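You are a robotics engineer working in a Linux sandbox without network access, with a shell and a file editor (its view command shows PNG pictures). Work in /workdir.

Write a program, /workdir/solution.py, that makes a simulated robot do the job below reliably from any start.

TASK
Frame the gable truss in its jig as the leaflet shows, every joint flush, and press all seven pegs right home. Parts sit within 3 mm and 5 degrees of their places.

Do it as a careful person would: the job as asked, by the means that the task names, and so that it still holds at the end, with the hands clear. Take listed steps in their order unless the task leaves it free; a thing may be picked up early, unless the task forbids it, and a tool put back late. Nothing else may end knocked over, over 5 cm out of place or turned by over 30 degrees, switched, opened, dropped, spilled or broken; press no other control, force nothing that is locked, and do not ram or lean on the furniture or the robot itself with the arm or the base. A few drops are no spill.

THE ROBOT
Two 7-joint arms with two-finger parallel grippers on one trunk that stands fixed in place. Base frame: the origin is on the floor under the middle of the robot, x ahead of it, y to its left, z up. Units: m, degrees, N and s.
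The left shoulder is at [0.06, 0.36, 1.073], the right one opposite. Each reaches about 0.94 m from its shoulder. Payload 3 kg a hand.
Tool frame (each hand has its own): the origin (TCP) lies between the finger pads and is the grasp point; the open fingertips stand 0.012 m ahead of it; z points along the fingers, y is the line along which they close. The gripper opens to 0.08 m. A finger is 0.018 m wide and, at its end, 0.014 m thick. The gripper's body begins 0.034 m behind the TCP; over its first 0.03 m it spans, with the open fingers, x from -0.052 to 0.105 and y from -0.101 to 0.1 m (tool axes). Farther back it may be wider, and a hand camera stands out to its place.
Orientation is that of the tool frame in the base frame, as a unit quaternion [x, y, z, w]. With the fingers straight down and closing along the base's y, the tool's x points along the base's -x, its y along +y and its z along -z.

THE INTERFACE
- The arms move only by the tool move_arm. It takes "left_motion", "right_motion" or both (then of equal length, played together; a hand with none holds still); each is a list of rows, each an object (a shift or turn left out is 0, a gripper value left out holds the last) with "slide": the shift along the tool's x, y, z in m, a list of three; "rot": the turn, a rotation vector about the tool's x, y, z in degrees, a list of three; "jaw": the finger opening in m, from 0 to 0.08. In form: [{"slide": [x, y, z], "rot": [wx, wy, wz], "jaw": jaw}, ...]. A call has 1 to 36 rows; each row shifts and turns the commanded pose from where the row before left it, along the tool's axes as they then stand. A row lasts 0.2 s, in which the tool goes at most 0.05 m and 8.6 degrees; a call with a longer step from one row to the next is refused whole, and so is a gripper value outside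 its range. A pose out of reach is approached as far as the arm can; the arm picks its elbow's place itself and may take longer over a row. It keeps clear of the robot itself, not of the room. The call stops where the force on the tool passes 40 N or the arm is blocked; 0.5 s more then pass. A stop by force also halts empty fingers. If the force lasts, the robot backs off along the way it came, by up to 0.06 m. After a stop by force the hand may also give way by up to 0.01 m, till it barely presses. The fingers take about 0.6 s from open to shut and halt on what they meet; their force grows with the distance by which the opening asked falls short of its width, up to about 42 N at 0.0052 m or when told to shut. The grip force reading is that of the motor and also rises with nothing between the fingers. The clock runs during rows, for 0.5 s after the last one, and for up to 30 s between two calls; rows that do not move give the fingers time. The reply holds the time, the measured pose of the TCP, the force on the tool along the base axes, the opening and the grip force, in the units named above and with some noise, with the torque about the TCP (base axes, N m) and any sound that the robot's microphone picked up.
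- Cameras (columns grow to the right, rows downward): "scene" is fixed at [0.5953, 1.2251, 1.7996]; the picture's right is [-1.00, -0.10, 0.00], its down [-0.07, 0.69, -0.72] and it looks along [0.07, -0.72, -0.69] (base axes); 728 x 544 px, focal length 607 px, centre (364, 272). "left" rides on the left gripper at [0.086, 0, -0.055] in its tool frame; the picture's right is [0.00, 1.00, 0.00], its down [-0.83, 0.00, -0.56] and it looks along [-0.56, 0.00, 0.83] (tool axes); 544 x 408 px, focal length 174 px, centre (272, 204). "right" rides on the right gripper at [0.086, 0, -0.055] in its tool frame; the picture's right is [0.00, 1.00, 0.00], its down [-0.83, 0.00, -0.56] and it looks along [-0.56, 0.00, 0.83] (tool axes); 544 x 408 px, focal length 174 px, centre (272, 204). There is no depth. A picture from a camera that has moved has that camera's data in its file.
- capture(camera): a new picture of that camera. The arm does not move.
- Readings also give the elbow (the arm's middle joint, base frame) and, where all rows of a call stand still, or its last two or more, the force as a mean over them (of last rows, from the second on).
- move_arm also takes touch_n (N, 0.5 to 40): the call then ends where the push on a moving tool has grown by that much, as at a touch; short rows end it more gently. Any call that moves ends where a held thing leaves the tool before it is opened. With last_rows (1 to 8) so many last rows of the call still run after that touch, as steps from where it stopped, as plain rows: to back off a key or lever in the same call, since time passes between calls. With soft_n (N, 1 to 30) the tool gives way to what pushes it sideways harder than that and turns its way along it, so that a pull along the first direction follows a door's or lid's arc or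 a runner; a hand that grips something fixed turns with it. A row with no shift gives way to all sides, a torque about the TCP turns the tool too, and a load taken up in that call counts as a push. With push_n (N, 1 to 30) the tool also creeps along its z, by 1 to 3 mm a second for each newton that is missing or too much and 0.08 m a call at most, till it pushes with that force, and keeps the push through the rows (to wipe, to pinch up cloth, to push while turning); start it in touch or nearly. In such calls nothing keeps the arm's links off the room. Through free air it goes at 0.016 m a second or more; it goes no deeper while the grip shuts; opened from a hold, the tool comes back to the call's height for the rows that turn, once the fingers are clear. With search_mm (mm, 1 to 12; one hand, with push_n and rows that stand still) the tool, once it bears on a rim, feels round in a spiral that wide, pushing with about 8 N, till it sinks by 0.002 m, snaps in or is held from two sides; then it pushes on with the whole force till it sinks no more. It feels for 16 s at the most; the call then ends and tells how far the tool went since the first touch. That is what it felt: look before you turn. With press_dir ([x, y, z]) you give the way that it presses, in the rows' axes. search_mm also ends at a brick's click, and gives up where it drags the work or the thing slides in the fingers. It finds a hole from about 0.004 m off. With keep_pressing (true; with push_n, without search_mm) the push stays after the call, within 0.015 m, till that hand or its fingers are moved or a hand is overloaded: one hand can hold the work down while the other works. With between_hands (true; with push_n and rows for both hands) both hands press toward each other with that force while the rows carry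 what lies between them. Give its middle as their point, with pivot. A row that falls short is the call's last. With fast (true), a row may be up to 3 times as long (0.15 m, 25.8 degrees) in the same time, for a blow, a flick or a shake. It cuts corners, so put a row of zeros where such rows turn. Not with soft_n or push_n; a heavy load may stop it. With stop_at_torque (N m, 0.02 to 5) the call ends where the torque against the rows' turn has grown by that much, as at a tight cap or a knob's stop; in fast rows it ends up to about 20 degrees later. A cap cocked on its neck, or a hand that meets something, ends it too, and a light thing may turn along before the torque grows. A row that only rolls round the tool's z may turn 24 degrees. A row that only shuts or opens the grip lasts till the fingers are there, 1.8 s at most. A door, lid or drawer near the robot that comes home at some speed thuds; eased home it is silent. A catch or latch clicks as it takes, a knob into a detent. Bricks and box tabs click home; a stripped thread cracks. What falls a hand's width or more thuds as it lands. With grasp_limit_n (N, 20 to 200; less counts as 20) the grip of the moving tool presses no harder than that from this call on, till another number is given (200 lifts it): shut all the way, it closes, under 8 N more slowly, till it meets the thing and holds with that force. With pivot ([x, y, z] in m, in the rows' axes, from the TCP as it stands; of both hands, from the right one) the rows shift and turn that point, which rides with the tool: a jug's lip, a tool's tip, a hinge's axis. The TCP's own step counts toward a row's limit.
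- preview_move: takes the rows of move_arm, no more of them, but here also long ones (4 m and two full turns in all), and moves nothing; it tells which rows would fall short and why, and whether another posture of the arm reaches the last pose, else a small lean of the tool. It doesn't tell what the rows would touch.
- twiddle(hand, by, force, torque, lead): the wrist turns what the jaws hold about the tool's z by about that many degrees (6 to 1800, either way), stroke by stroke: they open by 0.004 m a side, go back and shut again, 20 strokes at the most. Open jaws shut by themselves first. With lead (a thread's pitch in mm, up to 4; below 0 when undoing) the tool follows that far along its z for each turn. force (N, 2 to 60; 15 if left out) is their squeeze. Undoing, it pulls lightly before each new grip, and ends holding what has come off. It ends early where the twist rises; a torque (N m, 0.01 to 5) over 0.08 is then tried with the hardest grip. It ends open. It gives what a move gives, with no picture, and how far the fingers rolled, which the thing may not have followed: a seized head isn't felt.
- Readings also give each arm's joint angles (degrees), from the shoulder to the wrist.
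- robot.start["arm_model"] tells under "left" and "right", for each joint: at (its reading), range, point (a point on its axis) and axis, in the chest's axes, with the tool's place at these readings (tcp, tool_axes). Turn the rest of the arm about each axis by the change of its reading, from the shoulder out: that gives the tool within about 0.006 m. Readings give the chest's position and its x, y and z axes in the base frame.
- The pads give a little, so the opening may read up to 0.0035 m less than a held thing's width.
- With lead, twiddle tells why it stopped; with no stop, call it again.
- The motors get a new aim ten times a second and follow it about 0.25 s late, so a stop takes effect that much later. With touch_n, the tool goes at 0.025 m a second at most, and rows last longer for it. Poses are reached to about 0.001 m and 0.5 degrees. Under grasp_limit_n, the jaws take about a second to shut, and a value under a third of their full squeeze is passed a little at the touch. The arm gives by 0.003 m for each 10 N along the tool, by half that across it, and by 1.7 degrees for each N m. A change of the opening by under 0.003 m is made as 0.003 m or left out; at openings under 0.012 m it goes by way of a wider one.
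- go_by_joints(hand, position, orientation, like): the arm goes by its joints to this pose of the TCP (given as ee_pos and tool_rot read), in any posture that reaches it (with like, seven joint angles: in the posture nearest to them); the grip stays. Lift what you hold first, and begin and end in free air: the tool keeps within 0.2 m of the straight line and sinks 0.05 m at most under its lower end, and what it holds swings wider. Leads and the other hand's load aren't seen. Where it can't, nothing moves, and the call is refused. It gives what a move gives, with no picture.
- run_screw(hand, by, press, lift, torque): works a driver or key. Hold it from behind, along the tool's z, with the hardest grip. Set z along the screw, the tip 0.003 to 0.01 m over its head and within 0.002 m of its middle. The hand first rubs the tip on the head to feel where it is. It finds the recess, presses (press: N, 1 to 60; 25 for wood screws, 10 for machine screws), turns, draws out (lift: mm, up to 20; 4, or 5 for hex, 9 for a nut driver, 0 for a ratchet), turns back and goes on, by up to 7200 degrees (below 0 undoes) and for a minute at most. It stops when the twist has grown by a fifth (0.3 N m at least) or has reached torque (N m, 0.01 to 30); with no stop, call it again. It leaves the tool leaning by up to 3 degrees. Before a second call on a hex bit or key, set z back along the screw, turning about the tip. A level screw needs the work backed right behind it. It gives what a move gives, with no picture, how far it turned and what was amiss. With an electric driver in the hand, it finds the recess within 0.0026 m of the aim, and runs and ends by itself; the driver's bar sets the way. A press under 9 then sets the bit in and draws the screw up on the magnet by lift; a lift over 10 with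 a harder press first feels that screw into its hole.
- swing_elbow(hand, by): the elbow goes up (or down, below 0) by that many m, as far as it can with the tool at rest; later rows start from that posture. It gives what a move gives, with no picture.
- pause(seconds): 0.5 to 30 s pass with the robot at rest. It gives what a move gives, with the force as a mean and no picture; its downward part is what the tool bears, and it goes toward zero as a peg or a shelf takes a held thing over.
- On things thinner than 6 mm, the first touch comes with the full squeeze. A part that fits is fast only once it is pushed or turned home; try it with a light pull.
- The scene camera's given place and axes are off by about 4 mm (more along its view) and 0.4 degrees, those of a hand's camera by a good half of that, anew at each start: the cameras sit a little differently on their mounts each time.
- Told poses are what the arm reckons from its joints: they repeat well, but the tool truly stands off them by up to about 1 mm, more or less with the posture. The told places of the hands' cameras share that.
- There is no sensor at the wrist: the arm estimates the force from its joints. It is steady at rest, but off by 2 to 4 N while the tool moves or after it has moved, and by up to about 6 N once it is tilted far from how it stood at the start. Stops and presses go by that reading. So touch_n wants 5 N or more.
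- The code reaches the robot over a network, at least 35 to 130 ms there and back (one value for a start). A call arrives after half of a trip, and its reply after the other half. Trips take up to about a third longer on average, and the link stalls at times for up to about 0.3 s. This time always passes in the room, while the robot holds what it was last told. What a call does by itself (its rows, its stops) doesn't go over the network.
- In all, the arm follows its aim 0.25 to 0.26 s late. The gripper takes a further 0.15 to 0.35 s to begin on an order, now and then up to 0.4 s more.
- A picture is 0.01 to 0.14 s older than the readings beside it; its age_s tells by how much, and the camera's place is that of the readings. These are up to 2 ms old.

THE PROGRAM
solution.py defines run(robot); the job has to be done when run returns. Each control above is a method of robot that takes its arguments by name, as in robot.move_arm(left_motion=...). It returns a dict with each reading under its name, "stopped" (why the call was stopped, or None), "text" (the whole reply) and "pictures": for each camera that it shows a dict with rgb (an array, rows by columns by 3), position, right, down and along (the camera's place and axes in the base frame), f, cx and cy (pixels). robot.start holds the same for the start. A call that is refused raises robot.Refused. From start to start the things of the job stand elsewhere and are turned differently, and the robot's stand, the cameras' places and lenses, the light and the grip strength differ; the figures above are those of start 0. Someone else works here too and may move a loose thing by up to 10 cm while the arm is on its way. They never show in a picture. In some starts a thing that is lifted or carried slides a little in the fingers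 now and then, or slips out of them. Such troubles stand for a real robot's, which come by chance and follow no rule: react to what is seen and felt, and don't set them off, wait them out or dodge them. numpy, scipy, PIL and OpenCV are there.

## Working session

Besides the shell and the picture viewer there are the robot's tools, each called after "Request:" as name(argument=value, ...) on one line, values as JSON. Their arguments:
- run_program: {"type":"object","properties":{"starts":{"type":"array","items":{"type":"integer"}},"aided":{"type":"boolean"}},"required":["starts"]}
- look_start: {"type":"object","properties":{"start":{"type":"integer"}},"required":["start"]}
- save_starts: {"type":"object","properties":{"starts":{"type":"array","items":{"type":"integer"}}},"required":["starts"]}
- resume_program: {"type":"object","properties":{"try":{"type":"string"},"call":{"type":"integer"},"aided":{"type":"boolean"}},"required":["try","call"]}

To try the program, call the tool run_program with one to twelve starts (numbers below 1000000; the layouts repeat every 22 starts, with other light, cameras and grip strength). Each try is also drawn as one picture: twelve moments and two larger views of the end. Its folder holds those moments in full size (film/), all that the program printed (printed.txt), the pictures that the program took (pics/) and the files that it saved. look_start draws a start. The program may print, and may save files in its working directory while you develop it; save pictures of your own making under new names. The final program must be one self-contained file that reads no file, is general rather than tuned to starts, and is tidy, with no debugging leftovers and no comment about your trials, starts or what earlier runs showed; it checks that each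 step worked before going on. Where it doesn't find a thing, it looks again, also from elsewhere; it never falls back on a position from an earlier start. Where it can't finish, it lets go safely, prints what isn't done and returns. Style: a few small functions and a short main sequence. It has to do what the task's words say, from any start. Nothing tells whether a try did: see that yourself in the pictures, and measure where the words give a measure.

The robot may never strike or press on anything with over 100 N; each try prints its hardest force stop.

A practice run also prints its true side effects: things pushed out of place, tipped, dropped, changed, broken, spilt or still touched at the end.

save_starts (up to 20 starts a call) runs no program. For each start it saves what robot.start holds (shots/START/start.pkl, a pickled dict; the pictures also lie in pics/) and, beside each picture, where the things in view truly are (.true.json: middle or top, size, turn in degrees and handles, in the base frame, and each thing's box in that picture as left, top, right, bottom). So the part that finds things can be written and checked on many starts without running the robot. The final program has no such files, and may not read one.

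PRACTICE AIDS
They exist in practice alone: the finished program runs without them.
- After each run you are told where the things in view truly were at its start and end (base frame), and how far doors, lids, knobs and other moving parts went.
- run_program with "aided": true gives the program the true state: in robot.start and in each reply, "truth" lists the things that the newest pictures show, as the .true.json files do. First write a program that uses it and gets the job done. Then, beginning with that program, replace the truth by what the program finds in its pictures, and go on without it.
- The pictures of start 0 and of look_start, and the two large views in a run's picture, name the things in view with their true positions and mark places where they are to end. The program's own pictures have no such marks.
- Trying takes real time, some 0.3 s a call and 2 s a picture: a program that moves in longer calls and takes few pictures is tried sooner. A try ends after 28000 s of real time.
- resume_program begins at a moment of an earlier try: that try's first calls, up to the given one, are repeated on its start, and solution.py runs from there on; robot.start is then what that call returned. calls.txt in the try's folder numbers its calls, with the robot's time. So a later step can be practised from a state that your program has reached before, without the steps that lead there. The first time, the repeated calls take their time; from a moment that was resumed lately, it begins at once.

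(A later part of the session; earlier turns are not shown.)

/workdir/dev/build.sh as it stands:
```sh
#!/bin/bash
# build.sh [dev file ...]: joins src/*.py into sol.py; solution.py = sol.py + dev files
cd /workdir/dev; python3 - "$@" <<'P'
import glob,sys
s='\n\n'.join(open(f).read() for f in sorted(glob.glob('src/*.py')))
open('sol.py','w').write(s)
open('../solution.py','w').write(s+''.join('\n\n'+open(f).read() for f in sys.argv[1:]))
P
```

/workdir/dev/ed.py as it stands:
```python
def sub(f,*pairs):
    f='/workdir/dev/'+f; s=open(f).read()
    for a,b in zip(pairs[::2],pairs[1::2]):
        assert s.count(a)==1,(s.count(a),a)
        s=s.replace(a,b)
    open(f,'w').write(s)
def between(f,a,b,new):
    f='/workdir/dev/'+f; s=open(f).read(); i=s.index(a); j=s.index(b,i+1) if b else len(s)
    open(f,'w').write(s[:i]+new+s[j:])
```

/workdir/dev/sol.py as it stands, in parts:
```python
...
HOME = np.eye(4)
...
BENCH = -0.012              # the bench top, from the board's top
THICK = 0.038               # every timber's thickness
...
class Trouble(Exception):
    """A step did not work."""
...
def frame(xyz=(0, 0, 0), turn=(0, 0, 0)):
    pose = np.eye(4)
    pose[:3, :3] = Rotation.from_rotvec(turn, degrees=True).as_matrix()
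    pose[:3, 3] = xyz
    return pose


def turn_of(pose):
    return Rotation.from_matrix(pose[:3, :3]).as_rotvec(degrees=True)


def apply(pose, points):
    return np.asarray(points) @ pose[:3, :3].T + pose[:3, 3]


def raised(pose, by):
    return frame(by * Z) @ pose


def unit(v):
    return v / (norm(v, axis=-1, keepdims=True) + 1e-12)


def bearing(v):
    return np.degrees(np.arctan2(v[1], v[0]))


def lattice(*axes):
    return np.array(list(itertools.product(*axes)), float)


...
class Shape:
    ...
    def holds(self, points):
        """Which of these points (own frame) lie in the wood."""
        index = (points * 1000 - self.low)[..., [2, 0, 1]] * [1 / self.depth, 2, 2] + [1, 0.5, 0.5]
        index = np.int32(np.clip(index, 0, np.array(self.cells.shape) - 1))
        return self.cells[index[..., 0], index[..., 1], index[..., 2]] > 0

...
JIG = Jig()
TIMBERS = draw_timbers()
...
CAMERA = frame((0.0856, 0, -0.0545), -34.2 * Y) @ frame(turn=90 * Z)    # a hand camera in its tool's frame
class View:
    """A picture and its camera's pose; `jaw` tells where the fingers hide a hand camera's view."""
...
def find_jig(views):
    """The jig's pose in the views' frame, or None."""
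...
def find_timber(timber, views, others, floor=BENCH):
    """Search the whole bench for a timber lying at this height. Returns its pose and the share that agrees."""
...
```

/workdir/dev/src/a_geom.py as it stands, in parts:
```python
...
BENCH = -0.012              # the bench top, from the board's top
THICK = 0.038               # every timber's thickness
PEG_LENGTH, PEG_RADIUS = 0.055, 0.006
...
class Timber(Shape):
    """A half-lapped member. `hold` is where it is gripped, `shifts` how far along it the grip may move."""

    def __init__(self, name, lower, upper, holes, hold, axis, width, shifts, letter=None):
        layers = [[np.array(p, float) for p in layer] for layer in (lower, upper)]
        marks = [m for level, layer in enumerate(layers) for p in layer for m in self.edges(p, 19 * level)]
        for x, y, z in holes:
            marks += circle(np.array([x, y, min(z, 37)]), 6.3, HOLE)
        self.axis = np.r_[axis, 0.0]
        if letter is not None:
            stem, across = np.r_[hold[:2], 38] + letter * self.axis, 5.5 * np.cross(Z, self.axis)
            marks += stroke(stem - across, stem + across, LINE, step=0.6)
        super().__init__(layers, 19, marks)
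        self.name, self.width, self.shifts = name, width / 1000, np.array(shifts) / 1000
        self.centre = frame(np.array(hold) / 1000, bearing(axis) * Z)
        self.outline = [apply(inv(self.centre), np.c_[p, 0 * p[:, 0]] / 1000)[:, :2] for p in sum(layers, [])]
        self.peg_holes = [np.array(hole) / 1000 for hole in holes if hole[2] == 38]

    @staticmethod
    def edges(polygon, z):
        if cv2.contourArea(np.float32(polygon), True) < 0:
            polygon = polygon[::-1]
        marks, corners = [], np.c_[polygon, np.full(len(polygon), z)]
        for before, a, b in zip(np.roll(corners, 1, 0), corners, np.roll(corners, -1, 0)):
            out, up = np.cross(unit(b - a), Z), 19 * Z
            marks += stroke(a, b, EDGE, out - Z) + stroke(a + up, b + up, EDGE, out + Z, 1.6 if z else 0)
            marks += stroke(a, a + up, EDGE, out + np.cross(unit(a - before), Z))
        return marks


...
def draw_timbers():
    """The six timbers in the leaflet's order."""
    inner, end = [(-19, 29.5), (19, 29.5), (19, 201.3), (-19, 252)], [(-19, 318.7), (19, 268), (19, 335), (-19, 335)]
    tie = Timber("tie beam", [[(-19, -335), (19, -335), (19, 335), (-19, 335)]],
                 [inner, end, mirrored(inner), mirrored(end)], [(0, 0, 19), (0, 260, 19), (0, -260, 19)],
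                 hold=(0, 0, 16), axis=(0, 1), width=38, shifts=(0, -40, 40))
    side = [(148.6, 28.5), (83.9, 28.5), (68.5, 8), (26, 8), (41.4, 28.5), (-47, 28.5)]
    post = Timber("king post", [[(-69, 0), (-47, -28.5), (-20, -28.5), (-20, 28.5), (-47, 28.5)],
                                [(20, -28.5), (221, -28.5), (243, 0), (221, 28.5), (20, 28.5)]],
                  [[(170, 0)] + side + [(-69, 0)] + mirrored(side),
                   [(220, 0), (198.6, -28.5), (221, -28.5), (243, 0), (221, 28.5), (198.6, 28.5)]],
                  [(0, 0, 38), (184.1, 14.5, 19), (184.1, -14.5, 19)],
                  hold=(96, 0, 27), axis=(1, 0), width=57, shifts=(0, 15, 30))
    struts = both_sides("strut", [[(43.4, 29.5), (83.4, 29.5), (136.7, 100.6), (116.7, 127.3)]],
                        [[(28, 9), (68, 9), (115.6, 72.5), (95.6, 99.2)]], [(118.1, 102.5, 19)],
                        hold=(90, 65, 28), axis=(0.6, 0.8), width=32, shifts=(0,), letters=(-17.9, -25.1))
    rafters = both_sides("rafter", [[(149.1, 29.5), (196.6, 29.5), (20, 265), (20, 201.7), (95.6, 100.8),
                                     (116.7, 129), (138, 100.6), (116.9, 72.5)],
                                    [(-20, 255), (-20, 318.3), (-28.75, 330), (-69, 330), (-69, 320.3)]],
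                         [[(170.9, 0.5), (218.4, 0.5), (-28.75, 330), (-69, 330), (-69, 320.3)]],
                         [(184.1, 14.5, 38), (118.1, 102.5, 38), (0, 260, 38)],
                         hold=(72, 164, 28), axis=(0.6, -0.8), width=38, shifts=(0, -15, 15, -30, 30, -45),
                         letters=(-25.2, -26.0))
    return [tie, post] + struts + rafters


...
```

Request:
run_program(starts=[19], aided=true)

```text
start 19: the program ran to its end; ended at 50 s after 40 calls; force stops 0; side effects: none; picture: runs/007_start19/film.png
truly, at the start (base frame, m): tie beam middle [0.494, 0.178, 0.759], turned -90.0 degrees; king post middle [0.719, 0.737, 0.759], turned 169.0 degrees; left strut middle [0.479, 0.635, 0.759], turned -93.0 degrees; right strut middle [0.482, -0.334, 0.759], turned -76.0 degrees; left rafter middle [0.748, 0.612, 0.759], turned -6.0 degrees; right rafter middle [0.776, -0.282, 0.759], turned 3.0 degrees; oak peg middle [0.705, -0.366, 0.775], turned -124.0 degrees; oak peg middle [0.741, -0.39, 0.775], turned -124.0 degrees; oak peg middle [0.776, -0.414, 0.775], turned -124.0 degrees; oak peg middle [0.812, -0.438, 0.775], turned -124.0 degrees; oak peg middle [0.681, -0.401, 0.775], turned -124.0 degrees; oak peg middle [0.717, -0.425, 0.775], turned -124.0 degrees; oak peg middle [0.753, -0.449, 0.775], turned -124.0 degrees; peg block middle [0.747, -0.42, 0.754], turned -124.0 degrees
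truly, at the end (base frame, m): tie beam middle [0.494, 0.178, 0.759], turned -90.0 degrees; king post middle [0.719, 0.737, 0.759], turned 169.0 degrees; left strut middle [0.479, 0.635, 0.759], turned -93.0 degrees; right strut middle [0.482, -0.334, 0.759], turned -76.0 degrees; left rafter middle [0.748, 0.612, 0.759], turned -6.0 degrees; right rafter middle [0.776, -0.282, 0.759], turned 3.0 degrees; oak peg middle [0.705, -0.366, 0.775], turned -124.0 degrees; oak peg middle [0.741, -0.39, 0.775], turned -124.0 degrees; oak peg middle [0.776, -0.414, 0.775], turned -124.0 degrees; oak peg middle [0.812, -0.438, 0.775], turned -124.0 degrees; oak peg middle [0.681, -0.401, 0.775], turned -124.0 degrees; oak peg middle [0.717, -0.425, 0.775], turned -124.0 degrees; oak peg middle [0.753, -0.449, 0.775], turned -124.0 degrees; truss leaflet middle [1.073, 0.168, 0.873], turned -85.0 degrees; peg block middle [0.747, -0.42, 0.754], turned -124.0 degrees
   0.1] [0. 0. 0.] [-1.0, -1.4, -2.1]
cmd [ 0.5 -0.   0. ] [0.  0.  0.2] got [-0.1  0.   0.1] [0. 0. 0.] [-1.2, -1.4, -2.1]
cmd [ 1. -0.  0.] [0.  0.  0.4] got [ 0.9 -0.2  0. ] [0.   0.   0.46] [-0.4, -1.4, -3.5]
cmd [ 0.5 -0.   0. ] [0.  0.  0.2] got [-0.1  0.   0.5] [ 0.   -0.11  0.11] [-0.1, -0.5, -2.7]
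cmd [ 0. -0.  0.] [0. 0. 0.] got [ 0.2 -0.4  1. ] [ 0.   -0.11  0.  ] [0.8, -0.9, -2.2]
cmd [ 0. -0. 20.] [0. 0. 0.] got [-0.8  0.  20.3] [ 0.   -0.11  0.  ] [0.6, -0.1, -0.4]
cmd [ 0. -0. 40.] [0. 0. 0.] got [-0.7  0.  40.2] [ 0.   -0.11  0.  ] [-2.7, -0.6, 0.2]
cmd [ 0. -0.  0.] [0. 0. 0.] got [ 0.1 -0.2  0.9] [ 0.   -0.11  0.  ] [-1.3, -2.0, -0.9]
cmd [ 0. -0. 20.] [0. 0. 0.] got [ 0.1  0.1 20.3] [ 0.   -0.11  0.  ] [-1.6, 0.6, -1.8]
cmd [ 0. -0. 40.] [0. 0. 0.] got [-0.1  0.1 40.1] [0. 0. 0.] [-0.3, -1.0, -2.8]
cmd [ 0. -0.  0.] [0. 0. 0.] got [-0.1  0.4  0.2] [ 0.   -0.11  0.  ] [0.0, -2.3, -2.7]
left err [-0.2 -0.7 -0.5] [ 0.    0.11 -0.11] [8.1, 57.2, 0.1, 59.5, 0.0, 63.5, 8.1] []
cmd [0. 0. 0.] [0. 0. 0.] got [ 0.1  0.  -0. ] [0. 0. 0.] [-3.4, -1.5, -1.4]
cmd [0. 0. 0.] [0. 0. 0.] got [ 0.1  0.  -0. ] [0. 0. 0.] [-3.4, -1.6, -1.3]
cmd [0.  0.3 0. ] [0. 0. 0.] got [0.1 0.  0.1] [0. 0. 0.] [-3.3, -1.5, -1.3]
cmd [0.  0.6 0. ] [0. 0. 0.] got [ 0.4  1.1 -0.1] [0. 0. 0.] [-1.1, -0.4, -3.6]
cmd [0.  0.9 0. ] [0. 0. 0.] got [ 0.4  1.1 -0.1] [0. 0. 0.] [-1.2, -0.3, -3.6]
cmd [0.  0.6 0. ] [0. 0. 0.] got [ 0.4  1.1 -0.1] [0. 0. 0.] [-1.1, -0.4, -3.6]
cmd [0.  0.3 0. ] [0. 0. 0.] got [ 0.4  1.1 -0.1] [0. 0. 0.] [-0.9, -0.5, -3.7]
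cmd [ 0. -0.  0.] [0. 0. 0.] got [ 0.  -0.1  0.2] [0. 0. 0.] [-1.8, -0.4, -3.8]
cmd [ 0.5 -0.   0. ] [0.  0.  0.2] got [0.  0.  0.2] [0. 0. 0.] [-1.8, -0.5, -3.8]
cmd [ 1. -0.  0.] [0.  0.  0.4] got [ 1.4  0.7 -0. ] [0.   0.   0.46] [-2.5, 0.0, -3.2]
cmd [ 0.5 -0.   0. ] [0.  0.  0.2] got [ 0.2  0.1 -0.5] [0. 0. 0.] [0.2, -0.1, -2.8]
cmd [ 0. -0.  0.] [0. 0. 0.] got [ 0.3  0.  -0.2] [0.   0.11 0.  ] [0.3, -0.2, -3.1]
cmd [ 0. -0. 20.] [0. 0. 0.] got [-0.16  0.4  20.2 ] [0.   0.11 0.  ] [-1.1, 1.0, -0.8]
cmd [ 0. -0. 40.] [0. 0. 0.] got [ 0.18  0.2  39.6 ] [0.   0.11 0.  ] [-1.2, 0.5, -1.3]
cmd [ 0. -0.  0.] [0. 0. 0.] got [-0.   0.1 -0.6] [0.   0.11 0.  ] [-1.0, -0.2, -4.1]
cmd [ 0. -0. 20.] [0. 0. 0.] got [ 0.04  0.2  19.4 ] [0.   0.11 0.  ] [-3.7, -1.8, 0.4]
cmd [ 0. -0. 40.] [0. 0. 0.] got [ 0.38  0.2  40.2 ] [0.   0.11 0.  ] [-0.9, 0.2, -1.2]
cmd [ 0. -0.  0.] [0. 0. 0.] got [-0.   0.2 -0.2] [0.   0.11 0.  ] [-0.5, 0.4, -3.3]
```

```bash
cd /workdir/dev; cat > src/c_arm.py <<'E'
# ---------------------------------------------------------------- the arms

OPEN = 0.08
SAFE_HEIGHT = 0.095         # an empty hand passes over everything at this height of its TCP


def pointing_down(xyz, yaw, lean=0.0):
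    """A tool pose whose camera looks toward `yaw`; a lean above 0 lowers the camera."""
    return frame(xyz, yaw * Z) @ frame(turn=(180 - lean) * Y)


def hand_points(jaw):
    """Points on the fingers, the palm and the camera, with a little margin, in the tool's frame."""
    sides = np.outer((1, -1), jaw / 2 + np.array([0, 0.008, 0.015])).ravel()
    return np.vstack([lattice((-0.01, 0, 0.01), sides, (0.013, 0, -0.012)),
                      lattice((-0.025, 0.025), np.linspace(-0.1, 0.1, 21), [-0.031]),
                      lattice([0.105], np.linspace(-0.024, 0.024, 7), [-0.037])])


class Arm:
    def __init__(self, robot, side):
        self.robot, self.side, self.reading = robot, side, robot.start
        model = robot.start["arm_model"][side]
        self.shoulder = np.add(robot.start["chest position"], model["point"][0])
        upward = -np.sign(np.dot(model["axis"][6], np.array(model["tool_axes"])[2]))
        self.roll_range = np.sort(upward * np.array(model["range"][6]))
        self.base = self.mount = HOME       # the robot's base in the jig's frame; the camera's mounting error
        self.shift = self.twist = HOME      # from the told tool pose to the one that the last picture showed
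        self.aim = self.told()              # the commanded pose, from which the next rows go on
        self.jaw = OPEN

    def told(self):
        return frame(self.reading[self.side + "_ee_pos"],
                     Rotation.from_quat(self.reading[self.side + "_tool_rot"]).as_rotvec(degrees=True))

    @property
    def tool(self):
        return self.shift @ self.base @ self.told() @ self.twist

    @property
    def width(self):
        return self.reading[self.side + "_width"]

    def heading(self, point):
        return bearing(np.asarray(point)[:2] - apply(self.base, self.shoulder)[:2])

    def posture(self, tool):
        """How far the wrist is from the shoulder, and the last joint's roll, for a tool pose."""
        axis = tool[:3, 2]
        flange = tool[:3, 3] - 0.207 * axis - apply(self.base, self.shoulder)
        outward = unit(flange - axis * (flange @ axis))
        roll = np.degrees(np.arctan2(-outward @ tool[:3, 1], -outward @ tool[:3, 0]))
        middle = self.roll_range.mean()
        return norm(flange - 0.088 * outward), middle + (roll - middle + 180) % 360 - 180

    def strain(self, tool):
        """0 for an easy pose, more near the arm's limits, infinite beyond them."""
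        stretch, roll = self.posture(tool)
        spare = min(roll - self.roll_range[0], self.roll_range[1] - roll)
        if not 0.34 < stretch < 0.714 or spare < 12:
            return np.inf
        return max(0, (stretch - 0.69) / 0.012) ** 2 + max(0, (30 - spare) / 12) ** 2

    def send(self, rows, **options):
        """Play rows. Returns why they were stopped, or None."""
        for first in range(0, len(rows), 36):
            self.reading = self.robot.move_arm(**{self.side + "_motion": rows[first:first + 36]}, **options)
            if self.reading["stopped"]:
                break
        if self.reading["stopped"] or "push_n" in options:
            self.aim = self.told()
        return self.reading["stopped"]

    def move(self, tool, jaw=None, step=0.045, **options):
        """Go straight to a tool pose, turning the way that the last joint allows."""
        start, self.aim = self.aim, inv(self.shift @ self.base) @ tool @ inv(self.twist)
        yaws = [self.posture(pose)[1] + self.heading(pose[:3, 3]) for pose in (self.base @ start, tool)]
        spin, way = (yaws[1] - yaws[0]) * Z, self.aim[:3, 3] - start[:3, 3]
        tilt = turn_of(inv(frame(turn=spin) @ start) @ self.aim)
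        count = int(1.5 * max(norm(way) / step, (norm(spin) + norm(tilt)) / 8)) + 1
        poses = [frame(start[:3, 3] + t * way, t * spin) @ frame(turn=turn_of(start)) @ frame(turn=t * tilt)
                 for t in (u * u * (3 - 2 * u) for u in np.linspace(0, 1, count + 1))]
        steps = [inv(a) @ b for a, b in zip(poses, poses[1:])]
        rows = [{"slide": s[:3, 3].tolist(), "rot": turn_of(s).tolist()} for s in steps] + [{}]
        if jaw is not None and jaw != self.jaw:
            rows[0]["jaw"] = self.jaw = float(jaw)
            rows += [{}] * (6 - len(rows))
        return self.send(rows, **options)

    def set_jaw(self, jaw):
        self.jaw = float(jaw)
        self.send([{"jaw": self.jaw}, {}])

    def travel(self, tool, jaw=None, height=SAFE_HEIGHT, step=0.045):
        """Rise, cross on the robot's side of the leaflet, and come down. Returns why it was stopped, or None."""
        here = self.tool
        start, end = (raised(pose, max(0, height - pose[2, 3])) for pose in (here, tool))
        route = [start, end]
        if abs(start[1, 3] - end[1, 3]) > 0.1:
            route[1:1] = [frame(min(0, 0.1 - p[0, 3]) * X) @ p for p in route if abs(p[1, 3]) > 0.25]
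        for pose in route:
            if min(norm((pose - other)[:3, 3]) for other in (self.tool, tool)) > 0.004:
                if self.move(pose, jaw if pose is end else None, step):
                    return self.reading["stopped"]
        return self.move(tool, jaw, step)

    def press(self, force, **options):
        """Bear straight down with this force until the tool sinks no more."""
        down = (-Z @ self.tool[:3, :3]).tolist()
        for _ in range(4):
            before = self.tool[2, 3]
            self.send([{}] * 6, push_n=force, press_dir=down, **options)
            if options or before - self.tool[2, 3] < 0.001:
                break

    def park(self):
        spot = self.shoulder + (0.42, 0.5 * self.shoulder[1], -0.08)
        tool = self.base @ pointing_down(spot, bearing(spot - self.shoulder))
        if norm((tool - self.tool)[:3, 3]) > 0.02:
            self.travel(tool, OPEN)

    def capture(self):
        picture = self.robot.capture(camera=self.side)["pictures"][self.side]
        return View(picture, self.base, self.mount, self.width)

    def trust(self, view):
        """Take the tool's pose from a view that has been set right on the jig's lines."""
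        seen, told = view.pose @ inv(CAMERA @ self.mount), self.base @ self.told()
        self.shift, self.twist = frame(seen[:3, 3] - told[:3, 3]), frame(turn=turn_of(inv(told) @ seen))

    def viewpoint(self, point, height, roll=0.0, lean=0.0):
        """A pose at this height from which the camera sees the point: over it, or as near as the arm gets."""
        yaw = self.heading(point)
        outward = frame(turn=yaw * Z)[:3, 0]
        poses = [pointing_down(np.r_[point[:2], height] + d * outward, yaw + roll, lean)
                 for d in sorted(np.arange(-0.9, 0.4, 0.02), key=abs)]
        return min(poses, key=self.strain)

    def calibrate(self):
        """Find the camera's mounting error and the jig's exact place from views of its lines."""
        def errors(v):
            base, mount = frame(v[:3] / 1000, v[3:6]) @ self.base, frame(v[6:9] / 1000, v[9:])
            gaps = [inv(true) @ base @ told @ mount for told, true in pairs]
            return np.r_[np.ravel([(g[:3, 3] * 3000, turn_of(g) * 12) for g in gaps]),
                         v * [0.02, 0.02, 0.1, 3, 3, 0.3, 0.4, 0.4, 0.4, 3, 3, 3]]

        pairs, views = [], []
        spot = (0.04, np.clip(apply(self.base, self.shoulder)[1], -0.2, 0.2) * 0.8)
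        for height, roll, lean in ((0.2, 0, -10), (0.11, 80, 0), (0.11, 0, 0), (0.11, -80, 0)):
            self.travel(self.viewpoint(spot, height, roll, lean), OPEN)
            views.append(self.capture())
            jig, share = fit(JIG, HOME, views[-1:], (15, 15, 8, 1, 1, 2), 11)
            if share > 0.5:
                pairs.append((views[-1].told, inv(jig) @ views[-1].pose))
                self.base = frame(-jig[:3, 3]) @ self.base
        if len(pairs) < 2:
            raise Trouble("the %s camera does not find the jig's lines" % self.side)
        best = least_squares(errors, np.zeros(12), loss="soft_l1").x
        self.base, self.mount = frame(best[:3] / 1000, best[3:6]) @ self.base, frame(best[6:9] / 1000, best[9:])
        for view in views:
            view.pose = self.base @ view.told @ self.mount
        self.trust(views[-1])
        return views
E
cat > src/d_frame.py <<'E'
# ---------------------------------------------------------------- the bench

class Bench:
    """The two arms, and where the timbers are known to lie."""

    def __init__(self, robot):
        self.robot = robot
        self.arms = [Arm(robot, "left"), Arm(robot, "right")]
        self.poses = {}

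    def others(self, but=None):
        return [(timber, pose) for timber, pose in self.poses.items() if timber is not but]

    def use(self, arm):
        for other in self.arms:
            if other is not arm:
                other.park()
        return arm

    def look(self, arm):
        """A hand camera's view, set right on whatever it shows of the jig's lines."""
        view = arm.capture()
        jig, share = fit(JIG, HOME, [view], (1, 1, 1, 0.15, 0.15, 0.15), 3, self.others())
        if share > 0.5:
            view.pose = inv(jig) @ view.pose
        arm.trust(view)
        return view

    def overview(self):
        view = View(self.robot.capture(camera="scene")["pictures"]["scene"], self.arms[0].base)
        jig, share = fit(JIG, HOME, [view], (15, 15, 8, 0.5, 0.5, 0.5), 7, self.others())
        if share > 0.4:
            view.pose = inv(jig) @ view.pose
        return view

    def survey(self, spots, height=0.2):
        views = []
        for spot in spots:
            arm = self.use(min(self.arms, key=lambda a: abs(apply(a.base, a.shoulder)[1] - spot[1])))
            arm.travel(arm.viewpoint(spot, height, lean=-10), OPEN)
            views.append(self.look(arm))
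        return views

    def clashes(self, points, things):
        """Whether any of the points lies in the bench, the jig or one of the things."""
        return ((points[:, 2] < floor_under(points)).any()
                or any(shape.holds(apply(inv(pose), points)).any() for shape, pose in things + [(JIG, HOME)]))


def floor_under(points):
    return np.where((abs(points[..., :2] - JIG.centre[:2, 3]) < JIG.outline[0][2]).all(-1), 0, BENCH)


def measure_bench(bench):
    """Find the jig, calibrate both hand cameras on it, and find the timbers."""
    pictures = bench.robot.start["pictures"]
    jig = find_jig([View(p, jaw=None if name == "scene" else OPEN) for name, p in pictures.items()])
    if jig is None:
        for arm in bench.arms:
            arm.park()
        jig = find_jig([bench.overview()] + [arm.capture() for arm in bench.arms])
    if jig is None:
        raise Trouble("the jig is not in sight")
    views = []
    for arm in bench.arms:
        arm.base = inv(frame(jig[:3, 3], bearing(jig[:3, 0]) * Z))
    for arm, side in zip(bench.arms[::-1], (-1, 1)):
        views += bench.survey([(0, 0.5 * side)])
        views += bench.use(arm).calibrate()[:1]
    views.append(bench.overview())
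    for timber in sorted(TIMBERS, key=lambda t: -t.cells.sum()):
        pose, share = find_timber(timber, views, bench.others())
        if share > 0.45:
            bench.poses[timber] = pose


# ---------------------------------------------------------------- framing

CARRY_HEIGHT = 0.066        # a carried timber's underside passes over the truss and the pegs


def grips(timber):
    """Ways to hold a timber, as (cost, tool pose in the timber's frame)."""
    return [((shift / 0.02) ** 2 + (lean / 9) ** 2, timber.centre @ pointing_down(shift * X, flip, lean))
            for shift in timber.shifts for flip in (0, 180) for lean in (0, 6, -6, 12, -12, -18)]


def grip_cost(bench, arm, timber, pose, grip, gap):
    tool = pose @ grip
    strain = max(arm.strain(tool), arm.strain(raised(tool, 0.07)))
    things = bench.others(timber) + [(timber, pose)]
    if strain == np.inf or bench.clashes(apply(tool, hand_points(timber.width + gap)), things):
        return np.inf
    return strain


def best_carry(bench, timber, start, end):
    """The easiest way to take a timber from one pose to another in one grip: (cost, arm, grip, finger gap)."""
    ways = [(np.inf, None, None, None)]
    for arm, (cost, grip) in itertools.product(bench.arms, grips(timber)):
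        cost += grip_cost(bench, arm, timber, end, grip, 0.006)
        if cost < np.inf:
            cost += abs(arm.posture(end @ grip)[1]) / 300
            ways += [(cost + extra + grip_cost(bench, arm, timber, start, grip, gap), arm, grip, gap)
                     for gap, extra in ((0.016, 0), (0.007, 2))]
    return min(ways, key=lambda way: way[0])


def resting_places(bench, timber):
    """Free places on the board or in front of it where a timber can wait for another grip."""
    spots = [((0.17, y, 0), yaw) for y in (-0.28, -0.2, 0.2, 0.28) for yaw in range(0, 360, 30)]
    spots += [((-0.14, y, BENCH), yaw) for y in (-0.3, -0.2, 0, 0.2) for yaw in (90, -90)]
    spots += [((0.08, y, BENCH), yaw) for y in (-0.41, 0.41) for yaw in (0, 180)]
    outline = timber.table[:, :3] / 1000 * [1, 1, 0]
    for spot, yaw in spots:
        pose = raised(frame(spot, yaw * Z), timber.centre[2, 3]) @ inv(timber.centre)
        points = apply(pose, outline)
        around = np.vstack([points + d for d in lattice((-0.01, 0.01), (-0.01, 0.01), [0.003])])
        if (abs(floor_under(points) - spot[2]) < 1e-6).all() and not bench.clashes(around, bench.others(timber)):
            yield pose


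def plan_carry(bench, timber):
    """The next carry toward the timber's place: (arm, grip, finger gap, where it is set down)."""
    start = bench.poses[timber]
    plans = [(*best_carry(bench, timber, start, HOME), HOME)]
    if plans[0][0] > 9:
        for rest in resting_places(bench, timber):
            cost, *way = best_carry(bench, timber, start, rest)
            if cost < np.inf:
                plans.append((cost + 8 - 100 * rest[2, 3] + 2 * best_carry(bench, timber, rest, HOME)[0], *way, rest))
    cost, *plan = min(plans, key=lambda p: p[0])
    if cost == np.inf:
        raise Trouble("no hand can take the %s where it lies" % timber.name)
    return plan


def offset(timber, pose, goal=HOME):
    """How far a timber's worst point is from the goal: sideways, and in height."""
    points = timber.table[:, :3] / 1000
    gaps = apply(pose, points) - apply(goal, points)
    return norm(gaps[:, :2], axis=1).max(), abs(gaps[:, 2]).max()


def seek_timber(bench, timber):
    """Look for a timber near where it was last seen, then over the whole bench."""
    last = bench.poses.pop(timber, None)
    rounds = [[(0, y) for y in (-0.5, -0.2, 0.2, 0.5)], [(0.15, y) for y in (0.6, 0.35, 0, -0.35, -0.6)]]
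    if last is not None:
        spot = (last @ timber.centre)[:2, 3]
        rounds.insert(0, [spot - (0.05, 0.06), spot - (0.05, -0.06)])
    for spots in rounds:
        views = bench.survey(spots)
        pose, share = max((find_timber(timber, views, bench.others(), floor) for floor in (BENCH, 0)),
                          key=lambda f: f[1])
        if share > 0.6:
            bench.poses[timber] = pose
            return
    raise Trouble("the %s is not in sight" % timber.name)


def sight(bench, arm, timber, slack, reach):
    """Update a timber's pose from a new picture. Returns whether it was there."""
    pose, share = fit(timber, bench.poses[timber], [bench.look(arm)], slack, reach, bench.others(timber))
    if share > 0.55:
        bench.poses[timber] = pose
    return share > 0.55


def grasp_timber(bench, arm, timber, grip, gap):
    """Close the fingers on the timber. Returns whether they hold it as planned."""
    bench.use(arm).travel(raised(bench.poses[timber] @ grip, 0.06), timber.width + gap)
    if not sight(bench, arm, timber, (8, 8, 2, 1, 1, 3), 11):
        return False
    tool = bench.poses[timber] @ grip
    arm.move(raised(tool, THICK + 0.017 - timber.centre[2, 3]))
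    if not arm.move(tool, step=0.005, touch_n=10) and sight(bench, arm, timber, (3, 3, 1, 0.5, 0.5, 1), 7):
        arm.set_jaw(0)
        if abs(arm.width - timber.width) < 0.005:
            return True
        arm.set_jaw(timber.width + gap)
    return False


def lower_timber(bench, arm, timber, grip, goal):
    """Carry the held timber over its goal and ease it down, measuring it in the fingers on the way."""
    def regrip():
        bench.poses[timber] = arm.tool @ inv(grip)
        held = abs(arm.width - timber.width) < 0.005 and sight(bench, arm, timber, (6, 1, 4, 0.7, 4, 1), 16)
        return inv(bench.poses[timber]) @ arm.tool if held else None

    arm.move(raised(arm.tool, 0.02), step=0.01)
    arm.travel(raised(goal @ grip, 0.052), height=CARRY_HEIGHT + grip[2, 3], step=0.03)
    for attempt in range(7):
        for height in (0.043, 0.023)[attempt > 0:]:
            grip = regrip()
            if grip is None:
                return False
            arm.move(raised(goal @ grip, max(height, min(0.043, (arm.tool - goal @ grip)[2, 3]))), step=0.005)
        if not arm.move(raised(goal @ grip, 0.023), step=0.005, touch_n=8):
            grip = regrip()
            if grip is None:
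                return False
            arm.move(raised(goal @ grip, 0.022))
            arm.move(raised(goal @ grip, 0.002), step=0.004, touch_n=8)
        if (arm.tool - goal @ grip)[2, 3] < 0.006:
            arm.press(25)
            return True
        arm.move(raised(arm.tool, 0.005))
    return False


def place_timber(bench, timber):
    for _ in range(8):
        if timber not in bench.poses:
            seek_timber(bench, timber)
        arm, grip, gap, goal = plan_carry(bench, timber)
        down = grasp_timber(bench, arm, timber, grip, gap) and lower_timber(bench, arm, timber, grip, goal)
        arm.set_jaw(max(arm.jaw, timber.width + 0.006))
        arm.move(raised(arm.tool, 0.08), step=0.02)
        if not (down and sight(bench, arm, timber, (3, 3, 3, 1, 1, 1), 5)):
            seek_timber(bench, timber)
        elif max(offset(timber, bench.poses[timber])) < 0.002:
            return
    raise Trouble("the %s would not go into its place" % timber.name)
E
cat > src/z_main.py <<'E'
def run(robot):
    bench = Bench(robot)
    try:
        measure_bench(bench)
        for timber in TIMBERS:
            place_timber(bench, timber)
    except Trouble as trouble:
        print("Not done:", trouble)
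    for arm in bench.arms:
        arm.park()
E
cat > dbg.py <<'E'
import pickle as _pk, sys as _sys, time as _time
np.set_printoptions(precision=1, suppress=True, linewidth=200)
_LOG=open('log.txt','w'); _N=[0]; _FITS=[]; _VIEWS={}
def _log(*a): print(*a,file=_LOG,flush=True)
def _ps(T,C=HOME): return '%s %s'%((T@C)[:3,3]*1000,np.array2string(turn_of(T),precision=2))
class _Robot:
    def __init__(s,r): s.r=r; s.start=r.start; s.Refused=r.Refused
    def __getattr__(s,n):
        def call(**k):
            out=getattr(s.r,n)(**k); _N[0]+=1
            if n=='capture': out['pictures'][k['camera']]['id']=_N[0]
            if 'truth' in out: _Robot.truth=out['truth']
            return out
        return call
_vi=View.__init__
def _vinit(s,picture,base=HOME,mount=HOME,jaw=None):
    _vi(s,picture,base,mount,jaw); s.id=picture.get('id',-len(_VIEWS)-1); _VIEWS[s.id]=({k:v for k,v in picture.items() if k!='rgb'},jaw)
View.__init__=_vinit
_fit=fit
def fit(shape,guess,views,slack,reach,others=()):
    p,sh=_fit(shape,guess,views,slack,reach,others); who=_sys._getframe(1).f_code.co_name
    nm=lambda s:getattr(s,'name',type(s).__name__)
    if not who.startswith(('<','find')):
        _FITS.append((nm(shape),guess,[(v.id,v.pose) for v in views],slack,reach,[(nm(o),q) for o,q in others],p))
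        d=inv(guess@shape.centre)@p@shape.centre
        if who!='look' or sh<.6: _log('   fit#%d'%(len(_FITS)-1),who,nm(shape),[v.id for v in views],'%.2f'%sh,'d',_ps(d),'' if shape is JIG else 'at %s %s'%(((p@shape.centre)-shape.centre)[:3,3]*1000,np.array2string(turn_of(p),precision=2)))
    return p,sh
_send=Arm.send
_KEYS=('time','left_','right_','chest','left joints','right joints')
def _asend(s,rows,**o):
    r=_send(s,rows,**o); e=(s.told()-s.aim)[:3,3]*1000
    extra=[l for l in s.reading['text'].split('\n') if not l.startswith(_KEYS)]
    _log(_N[0],s.side[0],_sys._getframe(2).f_code.co_name,s.tool[:3,3]*1000,'w%.1f'%(s.width*1000),'F',s.reading[s.side+'_wrist_force'],{k:v for k,v in o.items() if k!='press_dir'} or '',('LAG %s %s'%(e,s.reading[s.side+'_joint angles'])) if norm(e)>2.5 else '',r or '',[x for x in extra if not (r and r in x)] or '')
    return r
Arm.send=_asend
def _trace(name,show):
    f=globals().get(name)
    if f is None: return
    def g(*a,**k):
        out=f(*a,**k); _log('>>',name,show(a,out)); return out
    globals()[name]=g
_trace('find_timber',lambda a,o:(a[0].name,[v.id for v in a[1]],round(float(o[1]),2),o[0] is not None and _ps(o[0],a[0].centre)))
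_trace('plan_carry',lambda a,o:(a[1].name,o[0].side,_ps(inv(a[1].centre)@o[1]),o[2],_ps(o[3])))
_trace('place_timber',lambda a,o:(a[1].name,np.array(offset(a[1],a[0].poses[a[1]]))*1000))
_bi=Bench.__init__
def _binit(s,r): _bi(s,r); Bench.me=s
Bench.__init__=_binit
_run=run
def run(robot):
    t=_time.time()
    try: _run(_Robot(robot))
    finally:
        _pk.dump((_FITS,_VIEWS,[(a.base,a.mount) for a in Bench.me.arms]),open('fits.pkl','wb')); print('real s',int(_time.time()-t))
E
./build.sh dbg.py; cat > t6.py <<'E'
from tools import start
from sol import *
import json,time
np.set_printoptions(precision=0,suppress=True,linewidth=150)
L=json.load(open('jigs.json'))
def truth(s):
    th={}
    for k in (s,s+22):
      if k<40:
        for c in ['scene','left','right']:
            for t in json.load(open(f'../shots/{k}/pics/000_{c}.true.json'))['things']: th.setdefault(t['name'],t)
    return th
def true_pose(t,d):
    o=np.vstack(t.outline); mid=(o.min(0)+o.max(0))/2
    flip={'tie beam':180,'left strut':180}.get(t.name,0)
    return frame(d['centre'],(d['yaw']+flip)*Z)@frame([-mid[0],-mid[1],t.centre[2,3]-.019])@inv(t.centre)
def mk(s):
    r=type('R',(),{'start':start(s)}); b=Bench(r); J=frame([*L[str(s)][:2],.752]); th=truth(s)
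    for a in b.arms: a.base=inv(J)
    for t in TIMBERS: b.poses[t]=inv(J)@true_pose(t,th[t.name])
    return b,J,th
if __name__=='__main__':
  for s in range(22):
    b,J,th=mk(s); out=[]; t0=time.time()
    for t in TIMBERS:
        try:
          for k in range(3):
            arm,grip,gap,goal=plan_carry(b,t); g=inv(t.centre)@grip
            out.append('%s%+d/%+d%s%s'%(arm.side[0],round(g[0,3]*1000),round(-np.degrees(np.arcsin(g[2,0]))),'n'*(gap<.01),'>'*(goal is not HOME))); b.poses[t]=goal
            if goal is HOME: break
        except Trouble: out.append('FAIL'); b.poses[t]=HOME
    print(s,' '.join(out),round(time.time()-t0,1))
E
python3 t6.py
```

```text
0 l+0/+0 l+0/+0 l+0/+0 r+0/+0> l+0/+6 l-15/+6 r-15/-6 0.3
1 l+0/+0 l+0/+12 l+0/+0 l+0/+0 l+0/+0 r+0/+0 0.1
2 l+0/+0 FAIL l+0/+0 r+0/+0> l+0/+0 l-15/+12 r+0/+6 0.7
3 l+0/+0 FAIL l+0/+0 l+0/+0> l+0/+0 l-15/+6 r-15/-18 0.9
4 l+0/+0 l+0/+0 l+0/+0 r+0/+0> l+0/+0 l-15/+6 r+0/+0 0.5
5 l+0/+0 l+0/+6 l+0/+0 l+0/+0 l+0/+0 r-15/+6 0.1
6 l+0/+0 l+15/+12> l+0/+0 l+0/+0 r+0/+0> l+0/+0 l+0/+0 r+0/+6 0.6
7 l+0/+0 l+30/-12> l+0/+0 l+0/+0 r+0/+0> l+0/+0 l-45/+12> l+0/+0 r+0/+0 1.1
8 r+0/+0 l+0/+0 l+0/+0 l+0/+6 l+0/+0 r+0/+0 0.2
9 l+0/+0 FAIL l+0/+0 l+0/+0 l-15/+6 r-15/+12 0.3
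10 l+0/+0 l+0/+12 l+0/+0 r+0/+0> l+0/+0 l+0/+0 r+0/+0 0.5
11 l+0/+0 l+0/+0 l+0/+0 l+0/-6 l+0/+6 r+0/+6 0.1
12 l+0/+0 FAIL l+0/+0 l+0/-6 l-30/+12> l+0/+0 l-15/+6 0.7
13 l+0/+0 l+0/+12 l+0/+0 l+0/+12 l+0/+0 r+0/+6 0.1
14 l+0/+0 l+0/+0 l+0/+0 r+0/+0> l+0/+0 l+0/+6 r+0/+0 0.5
15 FAIL l+0/-6 l+0/+0 r+0/+0> l+0/+0 l+0/+0 r+0/+6 0.6
16 l+0/+0 FAIL l+0/+0 r+0/+0> l+0/+0 l+0/+0 r+0/+0 0.9
17 l+0/+0 l+15/+12 l+0/+0 l+0/+0> l+0/+0 l+0/+0 r+0/+6 0.7
18 l+0/+0 FAIL l+0/+0 l+0/+0> l+0/+0 FAIL l+0/+6 1.1
19 l+0/+0 l+0/+0 l+0/+0 l+0/+12 l+0/+0 r+0/+0 0.1
20 l+0/+0 l+30/+12 l+0/+0 l+0/+0 l+0/+6 r-15/+12 0.1
21 l+0/+0 FAIL l+0/+0 l+0/+0 FAIL r+0/+6 0.7
```

```bash
cd /workdir/dev; python3 - <<'E'
from ed import *
sub('src/a_geom.py',
'''"""A half-lapped member. `hold` is where it is gripped, `shifts` how far along it the grip may move."""''',
'''"""A half-lapped member. `hold` is where it balances in a grip, `shifts` are other grips along it."""''',
'shifts=(0, -40, 40))','shifts=(-160, -100, -40, 40, 100, 160))',
'hold=(96, 0, 27), axis=(1, 0), width=57, shifts=(0, 15, 30))','hold=(96, 0, 28), axis=(1, 0), width=57, shifts=(-130, -96, -66, 15, 30, 114))',
'shifts=(0,), letters','shifts=(-15,), letters',
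'shifts=(0, -15, 15, -30, 30, -45),\n                         letters','shifts=range(-180, 181, 15),\n                         letters')
between('src/d_frame.py','def grips','def offset','''def grips(timber, leeway):
    """Ways to hold a timber within `leeway` of its balance, as (cost, tool pose in the timber's frame)."""
    high = THICK - 0.01 - timber.centre[2, 3]
    spots = [(0, 0, 0)] + [(shift, 0, high) for shift in timber.shifts if 0 < abs(shift) <= leeway]
    return [(5 * (spot[0] / leeway) ** 2 + abs(lean) / 10, timber.centre @ pointing_down(spot, flip, lean))
            for spot in spots for flip in (0, 180) for lean in range(-24, 31, 6)]


def finger_room(bench, timber, pose, grip):
    """How much wider than the timber the fingers can open there; 0 if the hand does not fit."""
    things = bench.others(timber) + [(timber, pose)]
    return next((gap for gap in (0.016, 0.006)
                 if not bench.clashes(apply(pose @ grip, hand_points(timber.width + gap)), things)), 0)


def lies_free(bench, timber, pose, margin):
    """Whether the timber would lie on one level there, on the bench and clear of the others."""
    points = apply(pose, timber.table[::3, :3] / 1000 * [1, 1, 0])
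    around = np.vstack([points + d for d in lattice((-margin, margin), (-margin, margin), [0.005, 0.025])])
    return (np.ptp(floor_under(points)) == 0 and points[:, 0].min() > BENCH_FRONT
            and not bench.clashes(around, bench.others(timber)))


def resting_places(bench, timber):
    """Free places on and round the board where a timber can wait for another grip."""
    spots = [((0.17, y, 0), yaw) for y in (-0.28, -0.2, 0.2, 0.28) for yaw in range(0, 360, 30)]
    spots += [((-0.14, y, BENCH), yaw) for y in (-0.3, -0.2, 0, 0.2) for yaw in (90, -90)]
    spots += [((0.08, y, BENCH), yaw) for y in (-0.42, 0.42) for yaw in (0, 180)]
    poses = [raised(frame(spot, yaw * Z), timber.centre[2, 3]) @ inv(timber.centre) for spot, yaw in spots]
    return [pose for pose in poses if lies_free(bench, timber, pose, 0.01)]


def sliding_places(bench, timber):
    """Places nearer the robot to which a timber can be slid in a straight line."""
    start = bench.poses[timber]
    for yaw in range(90, 271, 15):
        way = [frame(frame(turn=yaw * Z)[:3, 0] * d) @ start for d in np.arange(0.02, 0.15, 0.02)]
        yield from list(itertools.takewhile(lambda pose: lies_free(bench, timber, pose, 0.005), way))[1::2]


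def plan_carry(bench, timber):
    """The next move toward the timber's place: (arm, grip, where it ends, whether it is lifted).

    Works back from the place: one carry, a carry by way of a resting place, or a slide before either.
    """
    def effort(arm, pose, grip):
        strain = max(arm.strain(pose @ grip), arm.strain(raised(pose @ grip, 0.07)))
        return strain if strain < np.inf and finger_room(bench, timber, pose, grip) else np.inf

    def best_from(pose):
        best = (np.inf, None)
        for cost, move in moves:
            if cost < best[0]:
                best = min(best, (cost + effort(move[0], pose, move[1]), move), key=lambda m: m[0])
        return best

    moves = []
    for places, lifted in ((None, True), (resting_places, True), (sliding_places, False)):
        goals = [(4 + 2 * best_from(p)[0], p) for p in places(bench, timber)] if places else [(0, HOME)]
        goals = sorted((g for g in goals if g[0] < np.inf), key=lambda g: g[0])
        for arm, (cost, grip) in itertools.product(bench.arms, grips(timber, 0.045 if lifted else 0.2)):
            ends = ((cost + onward + effort(arm, goal, grip), goal) for onward, goal in goals)
            for total, goal in itertools.islice((end for end in ends if end[0] < np.inf), 3):
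                moves.append((total + abs(arm.posture(goal @ grip)[1]) / 300, (arm, grip, goal, lifted)))
        moves.sort(key=lambda m: m[0])
        cost, move = best_from(bench.poses[timber])
        if cost < 6:
            break
    if move is None:
        raise Trouble("no hand can take the %s where it lies" % timber.name)
    return move


''')
sub('src/a_geom.py','THICK = 0.038 ',"BENCH_FRONT = -0.21         # the bench's front edge lies at least this far before the tie beam\nTHICK = 0.038 ")
sub('src/d_frame.py','''        arm, grip, gap, goal = plan_carry(bench, timber)
        down = grasp_timber(bench, arm, timber, grip, gap) and lower_timber(bench, arm, timber, grip, goal)
''','''        arm, grip, goal, lifted = plan_carry(bench, timber)
        bring = lower_timber if lifted else slide_timber
        down = grasp_timber(bench, arm, timber, grip) and bring(bench, arm, timber, grip, goal)
''','''def grasp_timber(bench, arm, timber, grip, gap):
    """Close the fingers on the timber. Returns whether they hold it as planned."""
''','''def grasp_timber(bench, arm, timber, grip):
    """Close the fingers on the timber. Returns whether they hold it as planned."""
    gap = finger_room(bench, timber, bench.poses[timber], grip)
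''','def lower_timber(','''def slide_timber(bench, arm, timber, grip, goal):
    way = (goal - bench.poses[timber]) @ timber.centre
    arm.move(frame(way[:3, 3] * [1, 1, 0]) @ arm.tool, step=0.012)
    bench.poses[timber] = arm.tool @ inv(grip)
    return True


def lower_timber(''')
sub('dbg.py',"o[2],_ps(o[3])))","_ps(o[2]),o[3]))")
sub('t6.py',"arm,grip,gap,goal=","arm,grip,goal,lifted=","'n'*(gap<.01)","'S'*(not lifted)")
E
./build.sh dbg.py; python3 t6.py
```

```text
0 l+0/+0 l+0/+0 l+0/+0 r+0/+0> l+0/+6 l-15/+6 r+30/+0S> r-15/+0 2.4
1 l+0/+0 l+0/+12 l+0/+0 l+0/+0 l+0/+0 r+0/+0 0.2
2 l+0/+0 l-130/+30S> l+0/+12 l+0/+0 r+0/+0> l+0/+0 l-15/+12 r+0/+6 1.0
3 l+0/+0 FAIL l+0/+0 l+0/+0> l+0/+0 l-15/+12 r-15/-6> l+0/+0 1.7
4 l+0/+0 l+0/+0 l+0/+0 r+0/+0> l+0/+0 l-15/+12 r+0/+0 0.4
5 l+0/+0 l+0/+6 l+0/+0 l+0/+0 l+0/+0 r+0/+12 0.2
6 l+0/+0 l+114/+0S> l+0/+0 l+0/+0 r+0/+0> l+0/+0 l+0/+0 r-15/+0 1.1
7 l+0/+0 l+30/+12S> l+0/+0 l+0/+0 r+0/+0> l+0/+0 l-105/+0S> l+0/+0 r+0/+0 2.7
8 r+0/+0 l+0/+0 l+0/+0 l+0/+12 l+0/+0 r+0/+0 0.2
9 l+0/+0 l-130/+0S> l+0/+6 l+0/+0 l+0/+0 l+0/+12 r-15/+12 0.9
10 l+0/+0 l+0/+12 l+0/+0 r+0/+0> l+0/+0 l+0/+0 r+0/+0 0.4
11 l+0/+0 l+0/+0 l+0/+0 l+0/-6 l+0/+6 r+0/+6 0.2
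12 l+0/+0 l-96/+12S> l+0/+6 l+0/+0 l+0/-6 l-90/+0S> l+0/+0 l+0/+12 2.8
13 l+0/+0 l+0/+12 l+0/+0 l+0/+12 l+0/+0 r+0/+6 0.1
14 l+0/+0 l+0/+0 l+0/+0 r+0/+0> l+0/+0 l-15/+0 r+0/+0 0.3
15 l-40/+0 l+0/-6 l+0/+0 r+0/+0> l+0/+0 l+0/+0 r+0/+6 0.4
16 l+0/+0 l-96/+0S> l+0/+0 l+0/+0 r+0/+0> l+0/+0 l+0/+0 r+0/+0 1.2
17 l+0/+0 l+15/+12 l+0/+0 l+0/+0> l+0/+0 l+0/+0 r+0/+6 0.4
18 l+0/+0 l-130/+12S> l+0/+30> l+0/+0 l+0/+0 l+0/+0> l+0/+0 l-90/+6S> l+0/+0 l+0/+6 2.5
19 l+0/+0 l+0/+0 l+0/+0 l+0/+12 l+0/+0 r+0/+0 0.2
20 l+0/+0 l+30/+12 l+0/+0 l+0/+0 l-15/+0 r-15/+12 0.2
21 l+0/+0 l-66/+0S> l+0/+0 l+0/+0 l+0/+0 l-105/+6S> l+0/+0 r+0/+6 2.7
```

Request:
run_program(starts=[19])

```text
start 19: the program ran to its end; ended at 338 s after 203 calls; force stops 2, the hardest at 92 N; side effects: none; picture: runs/008_start19/film.png
truly, at the start (base frame, m): tie beam middle [0.494, 0.178, 0.759], turned -90.0 degrees; king post middle [0.719, 0.737, 0.759], turned 169.0 degrees; left strut middle [0.479, 0.635, 0.759], turned -93.0 degrees; right strut middle [0.482, -0.334, 0.759], turned -76.0 degrees; left rafter middle [0.748, 0.612, 0.759], turned -6.0 degrees; right rafter middle [0.776, -0.282, 0.759], turned 3.0 degrees; oak peg middle [0.705, -0.366, 0.775], turned -124.0 degrees; oak peg middle [0.741, -0.39, 0.775], turned -124.0 degrees; oak peg middle [0.776, -0.414, 0.775], turned -124.0 degrees; oak peg middle [0.812, -0.438, 0.775], turned -124.0 degrees; oak peg middle [0.681, -0.401, 0.775], turned -124.0 degrees; oak peg middle [0.717, -0.425, 0.775], turned -124.0 degrees; oak peg middle [0.753, -0.449, 0.775], turned -124.0 degrees; peg block middle [0.747, -0.42, 0.754], turned -124.0 degrees
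truly, at the end (base frame, m): tie beam middle [0.644, 0.15, 0.771], turned -90.0 degrees; king post middle [0.731, 0.15, 0.771], turned 0.0 degrees; left strut middle [0.728, 0.222, 0.779], turned -125.0 degrees; right strut middle [0.482, -0.334, 0.759], turned -76.0 degrees; left rafter middle [0.748, 0.612, 0.759], turned -6.0 degrees; right rafter middle [0.776, -0.282, 0.759], turned 3.0 degrees; oak peg middle [0.705, -0.366, 0.775], turned -124.0 degrees; oak peg middle [0.741, -0.39, 0.775], turned -124.0 degrees; oak peg middle [0.776, -0.414, 0.775], turned -124.0 degrees; oak peg middle [0.812, -0.438, 0.775], turned -124.0 degrees; oak peg middle [0.681, -0.401, 0.775], turned -124.0 degrees; oak peg middle [0.717, -0.425, 0.775], turned -124.0 degrees; oak peg middle [0.753, -0.449, 0.775], turned -124.0 degrees; peg block middle [0.747, -0.42, 0.754], turned -124.0 degrees
solution.py:632: RuntimeWarning: overflow encountered in scalar negative
  for timber in sorted(TIMBERS, key=lambda t: -t.cells.sum()):
Not done: the left strut is not in sight
real s 273
```

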